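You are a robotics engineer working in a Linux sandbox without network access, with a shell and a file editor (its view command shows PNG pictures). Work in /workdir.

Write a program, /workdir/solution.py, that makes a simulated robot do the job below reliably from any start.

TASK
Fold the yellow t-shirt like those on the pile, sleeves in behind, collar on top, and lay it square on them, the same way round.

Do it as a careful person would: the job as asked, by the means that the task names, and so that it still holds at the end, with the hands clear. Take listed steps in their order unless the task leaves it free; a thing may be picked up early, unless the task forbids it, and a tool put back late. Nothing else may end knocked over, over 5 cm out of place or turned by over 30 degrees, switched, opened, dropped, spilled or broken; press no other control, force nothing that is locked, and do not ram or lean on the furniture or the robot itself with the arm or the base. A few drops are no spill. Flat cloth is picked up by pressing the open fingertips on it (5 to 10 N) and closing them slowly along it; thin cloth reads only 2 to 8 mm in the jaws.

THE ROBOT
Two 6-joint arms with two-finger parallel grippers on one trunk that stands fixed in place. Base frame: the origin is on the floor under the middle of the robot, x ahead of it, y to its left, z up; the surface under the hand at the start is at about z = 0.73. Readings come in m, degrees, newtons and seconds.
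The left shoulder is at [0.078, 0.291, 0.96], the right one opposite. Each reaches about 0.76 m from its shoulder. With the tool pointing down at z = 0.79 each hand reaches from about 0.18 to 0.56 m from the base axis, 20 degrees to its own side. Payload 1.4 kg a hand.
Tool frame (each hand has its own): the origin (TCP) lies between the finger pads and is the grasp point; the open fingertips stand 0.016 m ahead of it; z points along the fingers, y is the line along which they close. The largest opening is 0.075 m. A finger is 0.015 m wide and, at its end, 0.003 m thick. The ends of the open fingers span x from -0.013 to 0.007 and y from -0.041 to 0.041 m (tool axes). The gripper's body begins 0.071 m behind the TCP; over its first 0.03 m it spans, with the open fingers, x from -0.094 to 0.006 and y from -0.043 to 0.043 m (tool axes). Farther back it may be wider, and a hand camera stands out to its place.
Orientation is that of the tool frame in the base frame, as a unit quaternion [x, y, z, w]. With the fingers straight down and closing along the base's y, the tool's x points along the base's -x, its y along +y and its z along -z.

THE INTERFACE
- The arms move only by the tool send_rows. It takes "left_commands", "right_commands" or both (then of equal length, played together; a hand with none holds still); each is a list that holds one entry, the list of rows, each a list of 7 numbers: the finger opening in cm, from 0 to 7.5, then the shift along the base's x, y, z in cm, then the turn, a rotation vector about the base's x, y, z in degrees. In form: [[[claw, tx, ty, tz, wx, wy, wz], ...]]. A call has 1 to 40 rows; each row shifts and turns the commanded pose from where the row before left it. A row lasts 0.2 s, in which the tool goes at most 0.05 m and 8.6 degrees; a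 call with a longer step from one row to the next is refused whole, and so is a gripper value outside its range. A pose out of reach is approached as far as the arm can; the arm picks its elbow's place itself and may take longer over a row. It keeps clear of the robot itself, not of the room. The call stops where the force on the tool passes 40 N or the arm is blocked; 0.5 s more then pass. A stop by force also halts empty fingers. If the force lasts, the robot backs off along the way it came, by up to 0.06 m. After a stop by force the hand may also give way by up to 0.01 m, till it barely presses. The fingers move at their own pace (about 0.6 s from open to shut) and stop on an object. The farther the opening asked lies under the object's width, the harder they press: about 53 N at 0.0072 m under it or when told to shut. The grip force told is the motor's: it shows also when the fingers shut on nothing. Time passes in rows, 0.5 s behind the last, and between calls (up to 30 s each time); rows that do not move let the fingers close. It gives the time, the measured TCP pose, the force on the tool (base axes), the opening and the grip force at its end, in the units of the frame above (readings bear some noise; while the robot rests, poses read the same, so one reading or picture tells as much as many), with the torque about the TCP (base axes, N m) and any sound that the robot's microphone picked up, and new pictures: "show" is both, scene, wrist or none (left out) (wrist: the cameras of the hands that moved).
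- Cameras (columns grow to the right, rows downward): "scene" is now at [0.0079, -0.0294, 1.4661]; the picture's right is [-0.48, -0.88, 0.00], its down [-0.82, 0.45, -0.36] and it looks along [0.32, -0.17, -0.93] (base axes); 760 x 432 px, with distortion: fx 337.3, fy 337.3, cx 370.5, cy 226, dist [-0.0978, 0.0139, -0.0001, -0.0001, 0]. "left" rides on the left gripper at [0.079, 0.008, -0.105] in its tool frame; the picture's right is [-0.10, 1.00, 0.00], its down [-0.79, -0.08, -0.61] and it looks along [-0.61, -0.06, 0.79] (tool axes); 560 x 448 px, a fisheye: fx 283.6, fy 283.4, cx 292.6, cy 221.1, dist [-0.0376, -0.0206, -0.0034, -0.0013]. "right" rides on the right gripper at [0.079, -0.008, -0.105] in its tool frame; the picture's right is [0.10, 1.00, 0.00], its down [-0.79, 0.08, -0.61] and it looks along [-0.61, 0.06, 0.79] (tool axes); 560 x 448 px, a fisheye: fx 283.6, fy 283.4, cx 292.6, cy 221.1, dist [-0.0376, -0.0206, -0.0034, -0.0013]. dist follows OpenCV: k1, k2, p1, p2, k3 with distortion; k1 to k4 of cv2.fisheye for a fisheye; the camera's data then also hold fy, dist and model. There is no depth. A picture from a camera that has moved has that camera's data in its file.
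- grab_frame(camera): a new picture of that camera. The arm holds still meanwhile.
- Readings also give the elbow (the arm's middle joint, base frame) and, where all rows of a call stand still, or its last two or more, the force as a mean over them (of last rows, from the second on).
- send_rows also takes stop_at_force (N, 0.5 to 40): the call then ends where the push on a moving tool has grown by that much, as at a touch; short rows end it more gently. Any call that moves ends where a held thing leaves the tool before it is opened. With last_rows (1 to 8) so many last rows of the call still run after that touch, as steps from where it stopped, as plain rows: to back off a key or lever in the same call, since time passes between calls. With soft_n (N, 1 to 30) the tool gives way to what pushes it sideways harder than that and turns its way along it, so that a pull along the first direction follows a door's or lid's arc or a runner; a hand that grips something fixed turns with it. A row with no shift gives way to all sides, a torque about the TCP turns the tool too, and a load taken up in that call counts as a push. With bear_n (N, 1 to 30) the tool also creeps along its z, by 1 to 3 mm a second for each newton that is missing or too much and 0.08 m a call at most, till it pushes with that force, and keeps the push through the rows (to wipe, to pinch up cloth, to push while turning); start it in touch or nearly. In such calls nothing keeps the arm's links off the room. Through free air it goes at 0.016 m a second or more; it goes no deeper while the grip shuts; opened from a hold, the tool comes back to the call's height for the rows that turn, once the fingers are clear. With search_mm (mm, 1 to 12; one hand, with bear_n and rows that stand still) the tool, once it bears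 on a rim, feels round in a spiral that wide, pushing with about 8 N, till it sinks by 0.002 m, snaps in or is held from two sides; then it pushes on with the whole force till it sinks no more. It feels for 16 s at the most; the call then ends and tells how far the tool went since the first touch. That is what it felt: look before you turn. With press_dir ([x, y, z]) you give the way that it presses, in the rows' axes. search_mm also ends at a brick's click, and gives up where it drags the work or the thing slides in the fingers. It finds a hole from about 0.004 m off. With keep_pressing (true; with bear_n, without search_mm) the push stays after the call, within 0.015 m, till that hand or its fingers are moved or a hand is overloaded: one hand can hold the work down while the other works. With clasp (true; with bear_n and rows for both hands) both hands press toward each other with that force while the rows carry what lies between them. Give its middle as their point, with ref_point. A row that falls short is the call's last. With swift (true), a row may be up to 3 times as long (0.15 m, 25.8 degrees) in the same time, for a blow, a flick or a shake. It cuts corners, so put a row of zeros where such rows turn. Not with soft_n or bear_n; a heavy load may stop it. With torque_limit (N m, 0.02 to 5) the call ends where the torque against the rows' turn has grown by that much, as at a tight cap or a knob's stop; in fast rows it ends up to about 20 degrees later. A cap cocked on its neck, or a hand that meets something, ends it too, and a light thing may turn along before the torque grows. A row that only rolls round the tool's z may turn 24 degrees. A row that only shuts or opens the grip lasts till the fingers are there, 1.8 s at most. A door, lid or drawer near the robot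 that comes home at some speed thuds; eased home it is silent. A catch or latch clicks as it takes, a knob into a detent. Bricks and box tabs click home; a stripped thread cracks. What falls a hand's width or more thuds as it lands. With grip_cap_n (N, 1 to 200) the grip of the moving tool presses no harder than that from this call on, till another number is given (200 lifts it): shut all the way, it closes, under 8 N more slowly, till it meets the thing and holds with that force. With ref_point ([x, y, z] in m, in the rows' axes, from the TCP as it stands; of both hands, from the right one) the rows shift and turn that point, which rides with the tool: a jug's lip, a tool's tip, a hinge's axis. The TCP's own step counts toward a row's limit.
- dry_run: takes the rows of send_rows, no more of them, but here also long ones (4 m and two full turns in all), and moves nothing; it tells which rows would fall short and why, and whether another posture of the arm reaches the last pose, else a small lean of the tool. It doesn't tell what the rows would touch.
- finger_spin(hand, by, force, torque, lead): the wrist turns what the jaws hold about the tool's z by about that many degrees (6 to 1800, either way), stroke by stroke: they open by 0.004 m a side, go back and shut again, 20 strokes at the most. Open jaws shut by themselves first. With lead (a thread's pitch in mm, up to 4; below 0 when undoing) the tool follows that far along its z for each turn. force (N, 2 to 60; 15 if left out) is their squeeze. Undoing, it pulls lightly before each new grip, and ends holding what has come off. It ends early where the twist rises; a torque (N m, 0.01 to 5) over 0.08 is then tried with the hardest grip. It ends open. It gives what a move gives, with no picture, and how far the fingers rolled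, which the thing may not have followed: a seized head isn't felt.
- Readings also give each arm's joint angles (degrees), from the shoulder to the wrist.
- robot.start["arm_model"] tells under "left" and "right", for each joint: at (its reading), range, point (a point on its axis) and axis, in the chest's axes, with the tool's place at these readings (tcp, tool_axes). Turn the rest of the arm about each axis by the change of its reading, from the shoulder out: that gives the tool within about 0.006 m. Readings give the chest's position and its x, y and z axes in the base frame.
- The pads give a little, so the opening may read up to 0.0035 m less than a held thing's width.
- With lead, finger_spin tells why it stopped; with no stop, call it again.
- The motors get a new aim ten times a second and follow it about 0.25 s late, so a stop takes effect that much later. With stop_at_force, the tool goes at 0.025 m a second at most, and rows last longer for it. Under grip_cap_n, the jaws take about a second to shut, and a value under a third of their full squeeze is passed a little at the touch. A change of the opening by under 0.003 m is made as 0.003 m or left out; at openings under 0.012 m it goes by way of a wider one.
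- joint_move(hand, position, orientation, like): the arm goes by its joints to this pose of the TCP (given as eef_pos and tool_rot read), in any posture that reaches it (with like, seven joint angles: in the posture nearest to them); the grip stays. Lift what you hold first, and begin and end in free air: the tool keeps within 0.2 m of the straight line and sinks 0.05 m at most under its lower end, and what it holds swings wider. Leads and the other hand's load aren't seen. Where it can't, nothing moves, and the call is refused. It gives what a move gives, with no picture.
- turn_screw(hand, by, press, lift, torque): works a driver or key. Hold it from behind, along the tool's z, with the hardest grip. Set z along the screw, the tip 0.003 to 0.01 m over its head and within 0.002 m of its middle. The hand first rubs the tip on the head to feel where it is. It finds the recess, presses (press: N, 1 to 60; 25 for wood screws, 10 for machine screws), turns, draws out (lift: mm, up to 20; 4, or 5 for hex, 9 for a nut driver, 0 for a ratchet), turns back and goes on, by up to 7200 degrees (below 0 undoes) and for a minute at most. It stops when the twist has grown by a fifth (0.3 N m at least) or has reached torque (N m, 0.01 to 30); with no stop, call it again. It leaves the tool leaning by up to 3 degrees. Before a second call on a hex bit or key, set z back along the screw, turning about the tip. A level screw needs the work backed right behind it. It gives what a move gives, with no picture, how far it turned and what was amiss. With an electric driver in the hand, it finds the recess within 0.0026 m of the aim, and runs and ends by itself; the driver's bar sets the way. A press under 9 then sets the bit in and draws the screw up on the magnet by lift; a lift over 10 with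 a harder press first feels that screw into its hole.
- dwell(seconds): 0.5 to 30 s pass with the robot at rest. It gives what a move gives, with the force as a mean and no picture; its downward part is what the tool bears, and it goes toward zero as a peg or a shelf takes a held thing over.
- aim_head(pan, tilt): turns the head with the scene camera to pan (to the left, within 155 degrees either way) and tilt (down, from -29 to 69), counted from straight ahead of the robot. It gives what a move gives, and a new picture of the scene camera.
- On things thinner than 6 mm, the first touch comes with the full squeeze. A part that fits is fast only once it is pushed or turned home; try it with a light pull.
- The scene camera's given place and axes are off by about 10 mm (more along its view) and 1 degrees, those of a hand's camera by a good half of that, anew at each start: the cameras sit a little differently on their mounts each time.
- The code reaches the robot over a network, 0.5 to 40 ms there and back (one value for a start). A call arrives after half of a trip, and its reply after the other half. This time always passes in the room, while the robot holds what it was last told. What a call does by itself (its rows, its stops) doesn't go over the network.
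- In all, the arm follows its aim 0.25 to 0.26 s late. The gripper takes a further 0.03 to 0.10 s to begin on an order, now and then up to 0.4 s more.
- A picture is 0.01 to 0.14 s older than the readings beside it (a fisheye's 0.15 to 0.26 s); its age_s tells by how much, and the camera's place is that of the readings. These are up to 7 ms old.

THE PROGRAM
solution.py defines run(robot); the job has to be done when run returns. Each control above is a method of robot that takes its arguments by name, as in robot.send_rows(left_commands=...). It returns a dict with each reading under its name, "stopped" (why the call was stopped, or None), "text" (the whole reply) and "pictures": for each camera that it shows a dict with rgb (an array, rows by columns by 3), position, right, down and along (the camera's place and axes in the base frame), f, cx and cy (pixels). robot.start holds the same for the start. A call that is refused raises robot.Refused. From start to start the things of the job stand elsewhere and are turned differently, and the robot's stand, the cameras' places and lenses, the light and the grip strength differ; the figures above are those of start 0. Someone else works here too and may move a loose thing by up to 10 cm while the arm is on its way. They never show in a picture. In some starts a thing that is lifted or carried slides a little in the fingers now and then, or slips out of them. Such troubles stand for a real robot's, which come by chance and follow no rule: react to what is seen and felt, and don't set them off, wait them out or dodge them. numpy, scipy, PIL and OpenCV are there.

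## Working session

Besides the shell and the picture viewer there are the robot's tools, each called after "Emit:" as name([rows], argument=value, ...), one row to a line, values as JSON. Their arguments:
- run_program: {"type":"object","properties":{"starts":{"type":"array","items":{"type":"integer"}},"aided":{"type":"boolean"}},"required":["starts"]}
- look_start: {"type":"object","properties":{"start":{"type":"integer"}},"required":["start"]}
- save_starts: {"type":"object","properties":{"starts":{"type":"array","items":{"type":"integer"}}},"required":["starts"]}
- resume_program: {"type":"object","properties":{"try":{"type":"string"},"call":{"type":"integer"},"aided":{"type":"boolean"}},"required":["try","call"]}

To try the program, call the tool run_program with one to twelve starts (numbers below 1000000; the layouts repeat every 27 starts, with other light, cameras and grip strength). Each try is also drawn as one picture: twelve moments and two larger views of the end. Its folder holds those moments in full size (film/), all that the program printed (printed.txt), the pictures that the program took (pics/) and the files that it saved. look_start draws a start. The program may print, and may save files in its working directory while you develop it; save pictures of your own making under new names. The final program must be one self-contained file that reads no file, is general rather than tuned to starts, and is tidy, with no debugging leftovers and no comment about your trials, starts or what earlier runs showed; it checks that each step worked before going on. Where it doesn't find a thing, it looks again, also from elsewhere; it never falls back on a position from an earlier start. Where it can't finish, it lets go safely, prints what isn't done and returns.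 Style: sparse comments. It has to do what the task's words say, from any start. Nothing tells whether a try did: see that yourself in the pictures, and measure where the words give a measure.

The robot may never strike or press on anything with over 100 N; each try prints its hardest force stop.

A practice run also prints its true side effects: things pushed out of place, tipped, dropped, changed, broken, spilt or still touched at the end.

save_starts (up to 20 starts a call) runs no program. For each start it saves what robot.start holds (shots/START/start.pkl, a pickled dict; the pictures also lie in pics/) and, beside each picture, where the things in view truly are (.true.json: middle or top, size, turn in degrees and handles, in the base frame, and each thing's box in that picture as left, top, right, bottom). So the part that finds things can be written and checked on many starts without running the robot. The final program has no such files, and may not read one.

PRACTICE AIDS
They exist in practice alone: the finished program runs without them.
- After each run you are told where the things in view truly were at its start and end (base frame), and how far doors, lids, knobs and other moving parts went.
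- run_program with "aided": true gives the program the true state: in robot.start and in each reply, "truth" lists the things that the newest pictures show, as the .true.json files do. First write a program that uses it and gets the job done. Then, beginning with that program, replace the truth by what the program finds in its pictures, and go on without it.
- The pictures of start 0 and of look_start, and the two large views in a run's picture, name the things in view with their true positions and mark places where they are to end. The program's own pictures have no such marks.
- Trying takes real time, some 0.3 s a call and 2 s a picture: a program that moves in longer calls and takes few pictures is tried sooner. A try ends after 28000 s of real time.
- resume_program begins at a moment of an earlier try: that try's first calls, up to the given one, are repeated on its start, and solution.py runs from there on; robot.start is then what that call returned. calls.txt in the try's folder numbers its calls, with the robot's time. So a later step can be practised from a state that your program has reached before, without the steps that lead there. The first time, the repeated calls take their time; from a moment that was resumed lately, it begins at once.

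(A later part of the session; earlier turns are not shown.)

```bash
cd /workdir && ls && wc -l src/*.py && cat src/1_head.py && cat src/4_job.py
```

```text
ab.py
air.py
b.py
b2.py
base.py
bi.py
build.py
dr.py
dry.py
exp.py
exp_010.py
exp_015.py
exp_016.py
exp_017.py
exp_018.py
exp_022.py
exp_fold1.py
fake.py
fit2.py
fit3.py
fit4.py
fitcol.py
fl.py
gj.py
gs.py
head.py
hf.py
hg.py
hm.py
hs.py
kin.py
kin_018.py
lf.py
lg.sh
lib.py
log.txt
look.py
lz.py
m2.py
m2b.py
m2c.py
mk.py
off.py
old
pics
pk.py
pk2.py
pm.py
pp.py
ps.py
pv.py
reach.py
rep.py
rs.py
rs_work.py
rt.py
runs
rz.py
scan.py
see.py
see_022.py
see_new.py
seq.py
seq2.py
setlay.py
setvar.py
sh.py
sh2.py
sh3.py
shots
sk.py
sk2.py
sk3.py
sm.py
solution.py
src
src_025
src_026
src_027
src_029
src_030
src_031
src_032
src_033
src_034
src_035
src_039
src_042
ss.py
start0
state_035_19.json
state_035_4.json
state_042_133.json
t1.py
t10.py
t11.py
t12.py
t13.py
t14.py
t15.py
t16.py
t17.py
t18.py
t19.py
t2.py
t20.py
t3.py
t4.py
t5.py
t6.py
t7.py
t8.py
t9.py
tr.py
v
ww.py
   82 src/1_head.py
  216 src/2_kin.py
  229 src/3_see.py
  577 src/4_job.py
   69 src/5_debug.py
 1173 total
"""Folds the flat t-shirt (sides under, then the lower half under) and lays it on the pile."""
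import cv2
import numpy as np
from scipy.ndimage import binary_fill_holes, map_coordinates
from scipy.optimize import least_squares
from scipy.spatial.transform import Rotation as Rot

A = np.array
UP = A([0, 0, 1.0])
SIDE = {'left': 1, 'right': -1}
TABLE = 0.73
PILE_HEIGHT = 0.041
TIP = A([0.004, 0, 0.016])
ONE_PLY, TWO_PLIES, ALL_PLIES = 0.002, 0.0029, 0.0055


class Unfinished(Exception):
    """The job cannot go on."""


class Again(Unfinished):
    """A step has to begin anew."""


class Unseen(Again):
    """A thing has to be looked for from elsewhere."""


def unit(a):
    return A([np.cos(np.radians(a)), np.sin(np.radians(a)), 0])


def heading_of(d):
    return np.degrees(np.arctan2(d[1], d[0]))


def dot(a, b):
    return (a * b).sum(-1, keepdims=True)


def other(hand):
    return 'left' if hand == 'right' else 'right'


def turn(angles):
    """(yaw, tilt, lean): tilt points the fingers ahead along yaw, lean to the left of it."""
    a = np.asarray(angles, float)
    return Rot.from_euler('ZXY', a[..., [0, 2, 1]] * [1, 1, -1] + [0, 0, 180], degrees=True)


def angles_of(R):
    e = (R * turn((0, 0, 0)).inv()).as_euler('ZXY', degrees=True)
    return A([e[0], -e[2], e[1]])


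class Frame:
    """A place and heading on the table: u runs toward the collar, v to the left of that."""

    def __init__(self, origin, heading):
        self.origin, self.heading = A([*origin[:2], TABLE]), heading
        self.e, self.n = unit(heading), unit(heading + 90)

    def at(self, u, v=0.0, z=0.0):
        return self.origin + self.e * u + self.n * v + UP * z

    def local(self, P):
        return (P[..., :2] - self.origin[:2]) @ A([self.e[:2], self.n[:2]]).T

    def moved(self, u, v=0.0, angle=0.0):
        return Frame(self.at(u, v), self.heading + angle)

    def swung(self, v, angle):
        """The frame after moving sideways along an arc."""
        return self.moved(0, 0, angle / 2).moved(0, v, angle / 2)

    def toward(self, goal, share):
        return Frame(self.origin + (goal.origin - self.origin) * share, self.heading + (goal.heading - self.heading) * share)

    def distance(self, frame):
        return np.linalg.norm(self.origin - frame.origin)


# ---------------------------------------------------------------- the job

LOOKOUTS = [(0, 69, 0.33), (14, 69, 0.42), (-10, 64, 0.42)]  # head pan, head tilt, hands' distance from the middle
UPRIGHT, CARRYING, PUSHING = (1.5, 1, 30), (4, 3, 0.5), (6, 3, 2)
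PILE_HALF = A([0.1, 0.09])
NEAR_HOME = 0.034
STRETCHED = A([-0.008, -0.005, 0])  # the right arm falls short when it reaches across


class Job:
    crease = ((0.075, 0.0785), (0.077, 0.083))
    fold, grip, inner = 0.182, 0.11, 0.044
    inset, opening = 0.022, 6.8
    lay = ((-0.04, 0.11), (-0.02, 0.068), (0.002, 0.042), (0, 0.022))
    sweep, leans, push = 4.0, (20, 12.5), 8
    lead, top, cover, twist = 0.012, 0.15, 0.7, 0.0012
    spread, stroke, weight, deepest = 0.007, {'left': 0.013, 'right': 0.008}, 2.5, 0.058

    def __init__(self, robot):
        self.robot, self.arms = robot, Arms(robot)
        self.eye, self.lens = np.zeros(3), {h: np.zeros(3) for h in SIDE}
        self.room = self.scene = self.mark = self.home = None
        self.lookout, self.wary = 0, True

    # ---- looking

    def aim_head(self):
        pan, tilt, _ = LOOKOUTS[self.lookout]
        self.robot.aim_head(pan=pan, tilt=tilt)

    def look(self):
        """Parks the hands out of the way and takes a scene picture."""
        arms, wide = self.arms, LOOKOUTS[self.lookout][2]
        park = Stop({h: A([0.36, wide * s, 1.08]) for h, s in SIDE.items()}, dict.fromkeys(SIDE, (0, 50, 0)))
        if not arms.go([park], 'scene'):
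            arms.go([Stop({h: arms.tip(h) + [-0.02, 0.03 * s, 0.02] for h, s in SIDE.items()}), park])
            arms.last = self.robot.grab_frame(camera='scene')
        self.scene = arms.last['pictures']['scene']
        arms.skew = dict.fromkeys(SIDE, 0.0)

    def view(self, height):
        return View(dict(self.scene, position=self.scene['position'] + self.eye), height)

    def survey(self):
        """Finds the shirt, the pile and the wall; the shirt's size sets the scene camera's distance right."""
        self.eye = np.zeros(3)
        view = self.view(0.003)
        fits = [(*view.flat_shirt(mark), mark) for mark in view.prints()]
        if len(fits) < 2 or max(f[1] for f in fits) < 0.6:
            raise Unseen('the flat shirt and the pile are not both seen')
        shirt, _, scale, self.mark = max(fits, key=lambda f: f[1])
        self.eye = (self.scene['position'] - shirt.at(PRINT)) * (1 / scale - 1)
        view = self.view(0.003)
        shirt = view.flat_shirt(self.find(view))[0]
        pile = self.find_pile(~morph(drawn(shirt), cv2.MORPH_DILATE, 25))[0]
        self.room = Room(self.arms.drift, view.wall(shirt), pile)

    def find(self, view):
        """The print of the shirt being folded."""
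        marks = view.prints()
        if self.room and marks:
            nearest = min(marks, key=self.room.pile.distance)
            if len(marks) > 1 or nearest.distance(self.room.pile) < 0.08:
                marks.remove(nearest)
        mark = min(marks, key=self.mark.distance, default=None)
        if mark is None or mark.distance(self.mark) > 0.3:
            raise Unseen("the shirt's print is not seen")
        self.mark = mark
        return mark

    def find_pile(self, where=True):
        """The pile's frame (origin in its middle), its print and its layers."""
        self.find(self.view(0.01))
        view = self.view(PILE_HEIGHT - 0.002)
        mark = max(view.prints(), key=self.mark.distance, default=self.mark)
        if mark.distance(self.mark) < 0.12:
            raise Unseen('the pile is not seen')
        mask = view.garment(mark) & where & (np.linalg.norm(mark.local(GRID), axis=2) < 0.16)
        frame = view.straightened(mark, mask, -0.035, 0.075)
        far = np.percentile(frame.local(GRID[mask])[:, 0], 99.7)
        return frame.moved(far - 0.085, 0.002), mark, view.print_layers(0.002) + [Layer(0, mask, view.height, 0.012)]

    def cloth(self, height):
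        """The places (u, v) that the shirt covers, seen from its print."""
        view = self.view(height)
        mark = self.find(view)
        return mark.local(GRID[view.garment(mark)]).T

    def picture(self, hand):
        cam = self.arms.last['pictures'].get(hand) or self.robot.grab_frame(camera=hand)['pictures'][hand]
        return cam, *self.arms.read(hand), self.arms.gap(hand)

    def correct(self, hands, layers, most=0.04):
        """Sets the hands' drift from their cameras, which also shows whether the cloth is still where it was seen."""
        for hand in hands:
            cam, tip, R, gap = self.picture(hand)
            cam = dict(cam, position=cam['position'] + R.apply(self.lens[hand]))
            drift, skew, share = locate(cam, tip, R, gap, layers, self.arms.drift[hand], most / 3)
            note('locate', hand, drift - self.arms.drift[hand], share)  # DEBUG
            if share > 0.55 and np.linalg.norm(drift - self.arms.drift[hand]) < most:
                trust = np.interp(share, [0.65, 0.9], [0, 0.9])
                self.arms.drift[hand] = drift * [1, 1, trust] + (tip - self.arms.aim[hand][0]) * [0.6, 0.6, 0]
                self.arms.skew[hand] = skew * trust
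            elif self.wary:
                raise Again('the cloth is not where it was seen')

    @staticmethod
    def flat_layers(view, shirt, folded):
        def open_side(P):
            return shirt.local(P)[:, 1] * folded < 0.02

        return [Layer(0, drawn(shirt), 0.004, 0.002, open_side)] + view.print_layers(0.003)

    def calibrate(self):
        """Holds the fingers over plain cloth, to see where they are for their cameras and on the map."""
        view = self.view(0.003)
        shirt = view.flat_shirt(self.find(view))[0]
        angles, todo = dict.fromkeys(SIDE, (shirt.heading, 0, 0)), list(SIDE)
        for u, v, z in ((0.08, 0.095, 0.06), (0.12, 0.09, 0.035)):
            self.arms.go(self.room.route([Stop({h: shirt.at(u, v * s, z) for h, s in SIDE.items()}, angles, 5.0)]), 'wrist')
            for hand in list(todo):
                shift = lens_shift(*self.picture(hand))
                if shift is not None:
                    self.lens[hand] = shift
                    todo.remove(hand)
            if not todo:
                break
        note('lens', self.lens)  # DEBUG
        self.correct(SIDE, self.flat_layers(view, shirt, 0), 0.06)

    # ---- gripping

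    def pinch(self, tips, angles, opening, wanted=TWO_PLIES):
        """Presses the open fingers on the cloth and closes them slowly along it."""
        todo = list(tips)
        for left, press in ((2, self.push), (1, self.push + 2), (0, self.push + 4)):
            touch = {h: tips[h] + UP * 0.004 for h in todo}
            self.arms.must([Stop(touch, angles, rows=2), Stop(touch, press=press, rows=2)])
            self.arms.feel(todo, press)
            path = [Stop(touch, press=press)]
            for i, claw in enumerate(np.arange(opening - 0.45, 1.2, -0.45)):
                path.append(Stop(touch, claw=claw, press=press + 0.3 * (i % 2 == 0)))
            self.arms.must(path + [Stop(touch, claw=0, press=press + 0.6)])
            todo = [h for h in todo if not self.arms.holds(h, wanted if left else ONE_PLY)]
            if not todo:
                return
            touch, wider = {h: touch[h] for h in todo}, min(7.5, opening + 1.2)
            above = {h: p + UP * 0.012 for h, p in touch.items()}
            self.arms.must([Stop(touch, claw=opening, press=2, rows=3), Stop(above, claw=wider, rows=2)])
            opening = wider
        raise Again('the fingers do not take the cloth')

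    def lift(self, path, show=None):
        """Plays a path with cloth in both hands; where one has lost it, the other puts it back."""
        start = Stop({h: self.arms.tip(h) + UP * 0.01 for h in SIDE}, self.arms.angles(), step=0.02)
        if not (self.arms.go(path, show) and all(self.arms.holds(h) for h in SIDE)):
            self.arms.go([start])
            raise Again('the shirt slipped from the fingers')

    def let_go(self, way=0.0):
        """Opens the fingers, draws them back along themselves, then up and apart."""
        arms, angles = self.arms, self.arms.angles()
        tips = {h: arms.tip(h) + way for h in SIDE}
        opening = Stop({h: tips[h] + UP * 0.002 for h in SIDE}, claw={h: max(3.0, arms.claw[h]) for h in SIDE}, rows=3)
        drawn_out = {h: tips[h] - arms.aim[h][1].apply([0, 0, 0.035]) for h in SIDE}
        clear = {h: A([min(p[0], self.room.wall - 0.14), p[1] + 0.1 * SIDE[h], p[2] + 0.06]) for h, p in drawn_out.items()}
        easy = {h: a * [1, 1, 0.3] for h, a in angles.items()}
        arms.go([opening] + self.room.route([Stop(drawn_out, angles, rows=2), Stop(clear, easy)], guess=angles))

    # ---- the sides

    def span(self, shirt, side, near):
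        """Where along a crease to grip, and how far back the hands must go to pass the sill on their way up."""
        x, slope = shirt.at(0, side * 0.08)[0], shirt.e[0]
        room = (self.room.wall - 0.112 - x) / slope
        far = np.clip(room, np.clip(room + 0.022, 0.3, 0.33), 0.35)
        back = max(0, far - room)
        return {'near': np.clip((0.236 + self.arms.drift[near][0] - x) / slope + back, 0.028, 0.07), 'far': far}, back

    def first_side(self, shirt):
        """The side to begin with, and where that fold should leave the shirt for the other side's."""
        middle = shirt.at(0.19)
        side = 1 if middle[1] < 0 else -1
        y = side * max(side * middle[1] + 0.02, 0)
        if side > 0:
            y = max(middle[1] + 0.02, min(y, self.room.pile.origin[1] - 0.29))
        shift = abs(y - middle[1])
        slack = np.degrees((shift - 0.015) / 0.17)
        x = np.clip(middle[0], min(0.4, self.room.wall - 0.262), self.room.wall - 0.262)
        x = min(x, middle[0] + 0.25 * shift)
        return side, Frame((x, y), shirt.heading - np.clip(shirt.heading, -slack, slack)).moved(-0.19)

    def fold_side(self, folded):
        """Lifts the shirt along a crease till the side hangs free, and lays it down again over that side."""
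        arms, room, view = self.arms, self.room, self.view(0.003)
        shirt = view.flat_shirt(self.find(view), folded)[0]
        top, drag = (0.148, 0.015) if folded else (0.158, 0.025)
        side, goal = (-folded, shirt.moved(0, -folded * drag)) if folded else self.first_side(shirt)
        near = 'left' if side > 0 else 'right'
        far = other(near)
        span, back = self.span(shirt, side, near)
        goal = goal.moved(-back if folded else -self.span(goal, side, near)[1])
        note('side', side, far, shirt.origin, shirt.heading, goal.origin, goal.heading, span, back)  # DEBUG
        yaw, opening, wide = dict.fromkeys(SIDE, 0.0), {near: 4.6, far: 4.0}, self.crease[abs(folded)]

        def crease(frame, v=0.0, z=0.0, taut=0.002, **options):
            tips = {far: frame.at(span['far'] + taut, side * (wide[0] + v), z),
                    near: frame.at(span['near'] - taut, side * (wide[1] + v) - 0.0025, z)}
            angles = {far: (frame.heading + yaw[far], 32, 0), near: (frame.heading + yaw[near], -8, -side * 40)}
            return Stop(tips, angles, **options)

        both = room.postures(crease(goal, 0, 0.04, 0), {near: (2, 1, 1), far: (4, 1, 6)})[0]
        yaw = {h: both[h][0] - goal.heading for h in SIDE}
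        stiff = {near: (8, 1, 1), far: (8, 1, 6)}
        stop = crease(shirt, taut=0)
        tips, upright = stop.tips, {h: (*a[:2], 0) for h, a in stop.angles.items()}
        hover = tips[far] + [-0.03, 0.02 * SIDE[far], 0.05]
        aside = hover + [0.01, 0.13 * SIDE[far], 0.04]
        held = tips[near] + UP * 0.018
        layers = self.flat_layers(view, shirt, folded)

        # The hand at the hem grips first and leans away, to make room for the other arm.
< truncated lines 428-506 >
...rrying(pile, self.grip - 0.107 + u, PILE_HEIGHT + z, half, tilt, step=0.015) for u, z in self.lay]

    def effort(self, pile):
        """How awkward it is for both hands to stand over a pile here, the tilts that they need, and the right hand's lean."""
        room, path = Room(self.arms.drift, self.room.wall, pile), self.laying(pile, 0.049, dict.fromkeys(SIDE, 12))
        high, low = (room.postures(stop, (3, 1.2, 0.7)) for stop in (path[1], path[-1]))
        return max(high[2], low[2]), {h: min(a[1], 28) for h, a in low[0].items()}, low[0]['right'][2]

    def pushing(self, pile, side, gap, z, **options):
        """The left hand's open fingers beside a pile, and what that posture costs."""
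        stop = Stop({'left': pile.at(0, side * (PILE_HALF[1] + gap), z)}, {'left': (pile.heading + 90 * side, -12, 0)}, **options)
        stop.angles, _, cost = Room(self.arms.drift, self.room.wall, pile).postures(stop, PUSHING)
        stop.claw = {'left': np.interp(abs(stop.angles['left'][2]), [7, 12, 20], [7.5, 5, 3.5])}
        return stop, cost

    def shortfall(self, pile, bother=0):
        """How far the pile has to come to the right, and to turn, for the right hand to reach over it."""
        packet, turned = self.cloth(0.015)[1].max(), pile.heading - (self.home or pile).heading
        best = self.effort(pile)[0] - bother - (250 if self.home else 150), 0, 0
        note('effort', best)  # DEBUG
        for d in np.arange(0.03, 0.2, 0.015):
            for angle in np.arange(0, min(350 * d, 27 + turned), 5):
                place, cost = pile.swung(-d, -angle), 2400 * d + 4 * angle + 200 * (d > NEAR_HOME)
                gap = min(self.mark.local(place.at(u, -PILE_HALF[1]))[1] for u in (-PILE_HALF[0], 0.03)) - packet
                if cost < best[0] and gap > 0.035 and place.distance(Frame((0.06, -0.3), 0)) < 0.82:
                    best = min(best, (cost + self.effort(place)[0] + 0.2 * self.pushing(place, 1, 0, 0.01)[1], d, angle))
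        note('effort', best)  # DEBUG
        return (-best[1], -best[2]) if best[1] else None

    def push_pile(self, shift, angle, layers=None):
        """Slides the pile sideways by its foot, with both fingertips of the left hand."""
        arms, pile, side = self.arms, self.room.pile, -np.sign(shift)

        def stop(share, gap, z, **options):
            return self.pushing(pile.swung(shift * share, angle * share), side, gap, z, **options)[0]

        arms.must([stop(0, 0.045, 0.15), stop(0, 0.04, 0.06)], layers and 'wrist')
        if layers:
            self.correct(['left'], layers)
        self.home = self.home or pile
        low = 0.011 - np.clip(arms.read('left')[0][2] - arms.aim['left'][0][2], -0.012, 0.006)
        for z in (low, low + 0.007):
            path = [stop(0, 0.03, z, step=0.02)] + [stop(share, -0.005, z, step=0.012) for share in (0, 0.33, 0.66, 1)]
            if arms.go(path + [stop(1, 0.025, 0.02, step=0.02), stop(1, 0.04, 0.15)]):
                break
            arms.go([stop(0, 0.04, 0.06)])
        self.room.pile = pile.swung(shift, angle)
        self.look()

    def bring_pile(self):
        """Brings the pile within both hands' reach and sets their drift there; gives its print."""
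        arms, room = self.arms, self.room
        arms.drift['right'] = arms.drift['right'] + STRETCHED
        for left in (3, 2, 1, 0):
            room.pile, mark, layers = self.find_pile()
            push = self.shortfall(room.pile) if left else None
            note('pile', room.pile.origin, room.pile.heading, push)  # DEBUG
            if not push:
                tilt = self.effort(room.pile)[1]
                high, low = ([self.carrying(room.pile, u, PILE_HEIGHT + z, half, tilt, claw=1.5)]
                             for u, z, half in ((-0.03, 0.15, 0.07), (0, 0.06, 0.052)))
                arms.go(room.route(high + low, CARRYING), 'wrist')
                self.correct(SIDE, layers)
                arms.skew = dict.fromkeys(SIDE, 0.0)
                arms.go(room.route(high, CARRYING))
                push = self.shortfall(room.pile, 100) if left else None
                if not push:
                    return mark
                note('pile again', push)  # DEBUG
                self.look()
            self.push_pile(*push, layers)

    def gather(self, packet, half, tilt, layers):
        """One finger comes down inside each side edge; the other sweeps in along the mat, under all layers."""
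        arms, lean = self.arms, dict.fromkeys(SIDE, 0)
        inner = dict.fromkeys(SIDE, np.clip(self.inner, half - self.deepest, half - 0.04))

        def stop(hands, share=1.0, press=0.0, z=0.0, out=0.0, **options):
            tips, angles, claw = {}, {}, {}
            for h in hands:
                gap = np.interp(share, [0, 1], [0.016, min(0.075, half - inner[h] + 0.016)]) if share >= 0 else 0.01
                slant = np.interp(gap, [0.015, 0.056], self.leans) + lean[h]
                across, up, _ = unit(slant) * gap / 2
                tips[h] = packet.at(0, SIDE[h] * (inner[h] + out + across - self.lead * np.interp(share, [0, 0.35, 0.85, 1], [0.3, 1, 1, 0])), 0.003 + z + up)
                angles[h], claw[h] = (packet.heading, tilt[h], -slant * SIDE[h]), 100 * gap * (share >= 0)
            return Stop(tips, angles, claw, press, **options)

        arms.must(self.room.route([stop(SIDE, z=0.12, out=0.05)]) + [stop(SIDE, z=0.045, out=0.01)], 'wrist')
        self.correct(SIDE, layers)
        todo, press = list(SIDE), self.sweep
        for left in (2, 1, 0):
            arms.must([stop(todo, z=0.03), stop(todo, rows=3), stop(todo, press=2, rows=2)])
            arms.feel(todo, 2)
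            arms.must([stop(todo, press=press, rows=2)])
            arms.feel(todo, press)
            swept = arms.go([stop(todo, share, press) for share in (*np.linspace(1, 0, 12), -1)])
            if swept:
                todo = [h for h in todo if not arms.holds(h, ALL_PLIES if left else ONE_PLY)]
                if not todo:
                    return inner
            arms.go([stop(todo, 0.5, z=0.006, rows=3), stop(todo, z=0.02, out=0.004, rows=2), stop(todo, z=0.045)])
            press += 1 if swept else -1
            for h in todo:
                inner[h] -= 0.011 * swept
                lean[h] -= 4 * (not swept)
            if swept and len(todo) == 1:
                held = other(todo[0])
                arms.go([Stop({held: arms.tip(held) + UP * 0.002}, {held: (packet.heading, tilt[held], -30 * SIDE[held])})])
        raise Again('the fingers do not take the folded shirt')

    def take_packet(self, tilt):
        """Lifts the folded shirt by both sides; gives the frame between the grips, half their distance and the tilts."""
        view, low = self.view(0.02), self.view(0.012)
        mark = self.find(view)
        mask = low.garment(mark)
        packet = low.straightened(mark, mask, -0.045, 0.06)
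        u, v = packet.local(GRID[mask]).T
        packet = packet.moved((u[abs(v) < 0.06].min() + u.max()) / 2 - 0.1 + self.grip)
        note('packet', packet.origin, packet.heading, low.sides(packet, mask, [-0.055, -0.03, 0, 0.03, 0.06]), np.ptp(u))  # DEBUG
        edges = low.sides(packet, mask, np.arange(-0.01, np.ptp(u) / 2 - 0.044, 0.005)) * [1, -1]
        steps = (np.maximum.accumulate(edges) - edges).max(0)
        peep = np.where(steps > 0.009, steps, 0) @ [1, -1]
        note('peep', steps, peep)  # DEBUG
        left, right = np.median(edges[:5], 0) * [1, -1]
        packet, half = packet.moved(0, (left + right) / 2), (left - right) / 2
        over = self.carrying(packet, 0, 0.05, half, tilt, 12)
        tilt = {h: a[1] for h, a in self.room.postures(over, (30, 1, 30))[0].items()}
        inner = self.gather(packet, half, tilt, view.print_layers(0.003) + [Layer(0, mask, low.height, 0.006)])
        packet, half = packet.moved(0, (inner['left'] - inner['right']) / 2), sum(inner.values()) / 2 + 0.004
        back = min(-0.03, self.room.wall - 0.17 - packet.origin[0])
        rise = [self.carrying(packet, back * 0.3, 0.04, half, tilt, 30, rows=3),
                self.carrying(packet, back * 0.7, 0.1, half, tilt, step=0.025),
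                self.carrying(packet, back, 0.17, half, tilt, step=0.025)]
        self.lift(self.room.route(rise, CARRYING), 'both')
        return packet, back, half, tilt, peep

    def stack(self):
        """Sees where the hands are over the pile, then carries the folded shirt there and lays it down."""
        arms, room = self.arms, self.room
        on_mat = dict(arms.drift)
        try:
            mark = self.bring_pile()
            on_pile, (_, tilt, lean) = dict(arms.drift), self.effort(room.pile)
        finally:
            arms.drift.update(on_mat)
        # Hands that lean unevenly set the cloth down a little aside.
        pile = room.pile.moved(0, -0.00035 * max(lean - 42, 0) - 0.00015 * room.pile.heading, -0.06 * room.pile.heading)

        packet, back, half, tilt, peep = self.take_packet(tilt)
        self.scene = arms.last['pictures']['scene']
        now = min(self.view(PILE_HEIGHT - 0.002).prints(), key=mark.distance, default=mark)
        note('pile print', now.distance(mark), now.heading - mark.heading)  # DEBUG
        if 0.015 < now.distance(mark) < 0.12:
            arms.go(room.route([self.carrying(packet, 0, 0.016, half, tilt, step=0.02)], CARRYING))
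            raise Again('the pile has been moved')

        path = []
        for share in (0.33, 0.66, 1):
            frame = packet.moved(back).toward(pile.moved(self.grip - 0.107 + self.lay[0][0]), share)
            path.append(self.carrying(frame, 0, 0.17, half, tilt, step=0.025))
            path[-1].tips = {h: p + (1 - share) * (on_pile[h] - arms.drift[h]) for h, p in path[-1].tips.items()}
        arms.drift.update(on_pile)
        arms.skew = dict.fromkeys(SIDE, 0.0)
        path += self.laying(pile, half + self.spread, tilt)
        room.route(path, CARRYING, arms.angles())
        for _ in range(2):
            if arms.go(path):
                break
            path = path[-2:]
        angles = arms.angles()
        tips = {h: arms.tip(h) + UP * np.clip(2 * (arms.read(h)[0] - arms.aim[h][0])[2] - 0.006, 0, 0.02) for h in SIDE}

        def apart(v, z, **options):
            """The lower fingers keep their height as they open."""
            return Stop({h: tips[h] + pile.n * s * v + UP * (z + 0.012 * abs(unit(angles[h][2])[1])) for h, s in SIDE.items()},
                        angles, **options)

        away = room.route([apart(0.045, 0.002, rows=3), apart(0.06, 0.05), apart(0.06, 0.11)], guess=angles)
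        arms.go([apart(0.012, 0, claw=3.0, rows=3)] + away)
        peek(self)  # DEBUG
        self.smooth(pile, tilt, np.clip(self.cover * peep, -0.018, 0.018))
        room.pile_height = 2 * PILE_HEIGHT
        self.look()

    def smooth(self, pile, tilt, shift):
        """Strokes the top layer outward from the middle."""
        def stop(share, z, **options):
            stop = self.carrying(pile, 0.015, PILE_HEIGHT + z, 0.045, tilt, claw=0, **options)
            stop.tips = {h: p + pile.n * (SIDE[h] * self.stroke[h] * share + shift * (min(share, 1) - 0.5)) for h, p in stop.tips.items()}
            return stop

        path = [stop(3, 0.13), stop(0, 0.055), stop(0, 0.012, step=0.015), stop(0, 0.012, press=self.weight, rows=2),
                stop(1, 0.012, press=self.weight, step=0.005), stop(1, 0.045, step=0.012), stop(5, 0.13)]
        self.arms.go(self.room.route(path, CARRYING))

    def top_print(self):
        top = min(self.view(self.room.pile_height - 0.01).prints(), key=self.room.pile.distance, default=None)
        if top is None or top.distance(self.room.pile) > 0.15:
            raise Unseen('no print is seen on the pile')
        return top

    def check_stack(self):
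        pile, top = self.room.pile, self.top_print()
        note('top', pile.local(top.origin), top.heading - pile.heading)  # DEBUG
        if any(mark.distance(pile) > 0.13 for mark in self.view(0.02).prints()):
            raise Unfinished('the shirt lies beside the pile')
        if top.distance(pile.moved(-0.008)) > 0.03 or abs(top.heading - pile.heading) > 25:
            raise Unfinished('the shirt does not lie square on the pile')

    def return_pile(self):
        """Slides the pile back along the arc that leads to its old place."""
        for _ in range(3):
            pile, home = self.room.pile, self.home
            if pile.distance(home) < NEAR_HOME:
                return
            shift, turned = pile.local(home.origin)[1] - 0.005, home.heading - pile.heading
            angle = np.clip(2 * (heading_of(pile.local(home.origin)) - 90), turned - 12, turned + 12)
            if shift < 0.015:
                break
            before = self.top_print()
            self.push_pile(shift, np.clip(angle, -250 * shift, 250 * shift))
            after = self.top_print()
            self.room.pile = Frame(pile.origin + after.origin - before.origin, pile.heading + after.heading - before.heading)
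            note('returned', home.local(self.room.pile.origin), self.room.pile.heading - home.heading)  # DEBUG
        if self.room.pile.distance(self.home) > 0.05:
            raise Unfinished('the pile is not back in its place')

    # ---- the whole

    def attempt(self, step, *args, check=None):
        """Where a step fails or finds things otherwise than seen, it lets go, looks again and begins anew."""
        for left in (3, 2, 1, 0):
            self.wary = left > 1
            try:
                result = step(*args)
                if check and not self.attempt(check, result):
                    raise Again('a fold did not take')
                return result
            except Again as why:
                note('AGAIN', why)  # DEBUG
                if not left:
                    raise Unfinished(why)
                if isinstance(why, Unseen):
                    self.lookout = (self.lookout + 1) % len(LOOKOUTS)
                    self.aim_head()
                self.retreat()

    def retreat(self):
        if self.room and min(self.arms.tip(h)[2] for h in SIDE) < TABLE + 0.15:
            self.let_go()
        self.look()

    def work(self):
        self.aim_head()
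        self.look()
        self.attempt(self.survey)
        self.attempt(self.calibrate)
        side = self.attempt(self.fold_side, 0, check=self.side_is_under)
        self.attempt(self.fold_side, side, check=self.side_is_under)
        self.attempt(self.fold_half, check=self.half_is_under)
        self.attempt(self.stack)
        self.attempt(self.check_stack)

    def tidy(self):
        if self.home:
            self.attempt(self.return_pile)
        inspect(self)  # DEBUG


def run(robot):
    job = Job(robot)
    for part in (job.work, job.tidy):
        try:
            part()
        except (Unfinished, robot.Refused) as why:
            print('Not done:', why)
            job.retreat()
```

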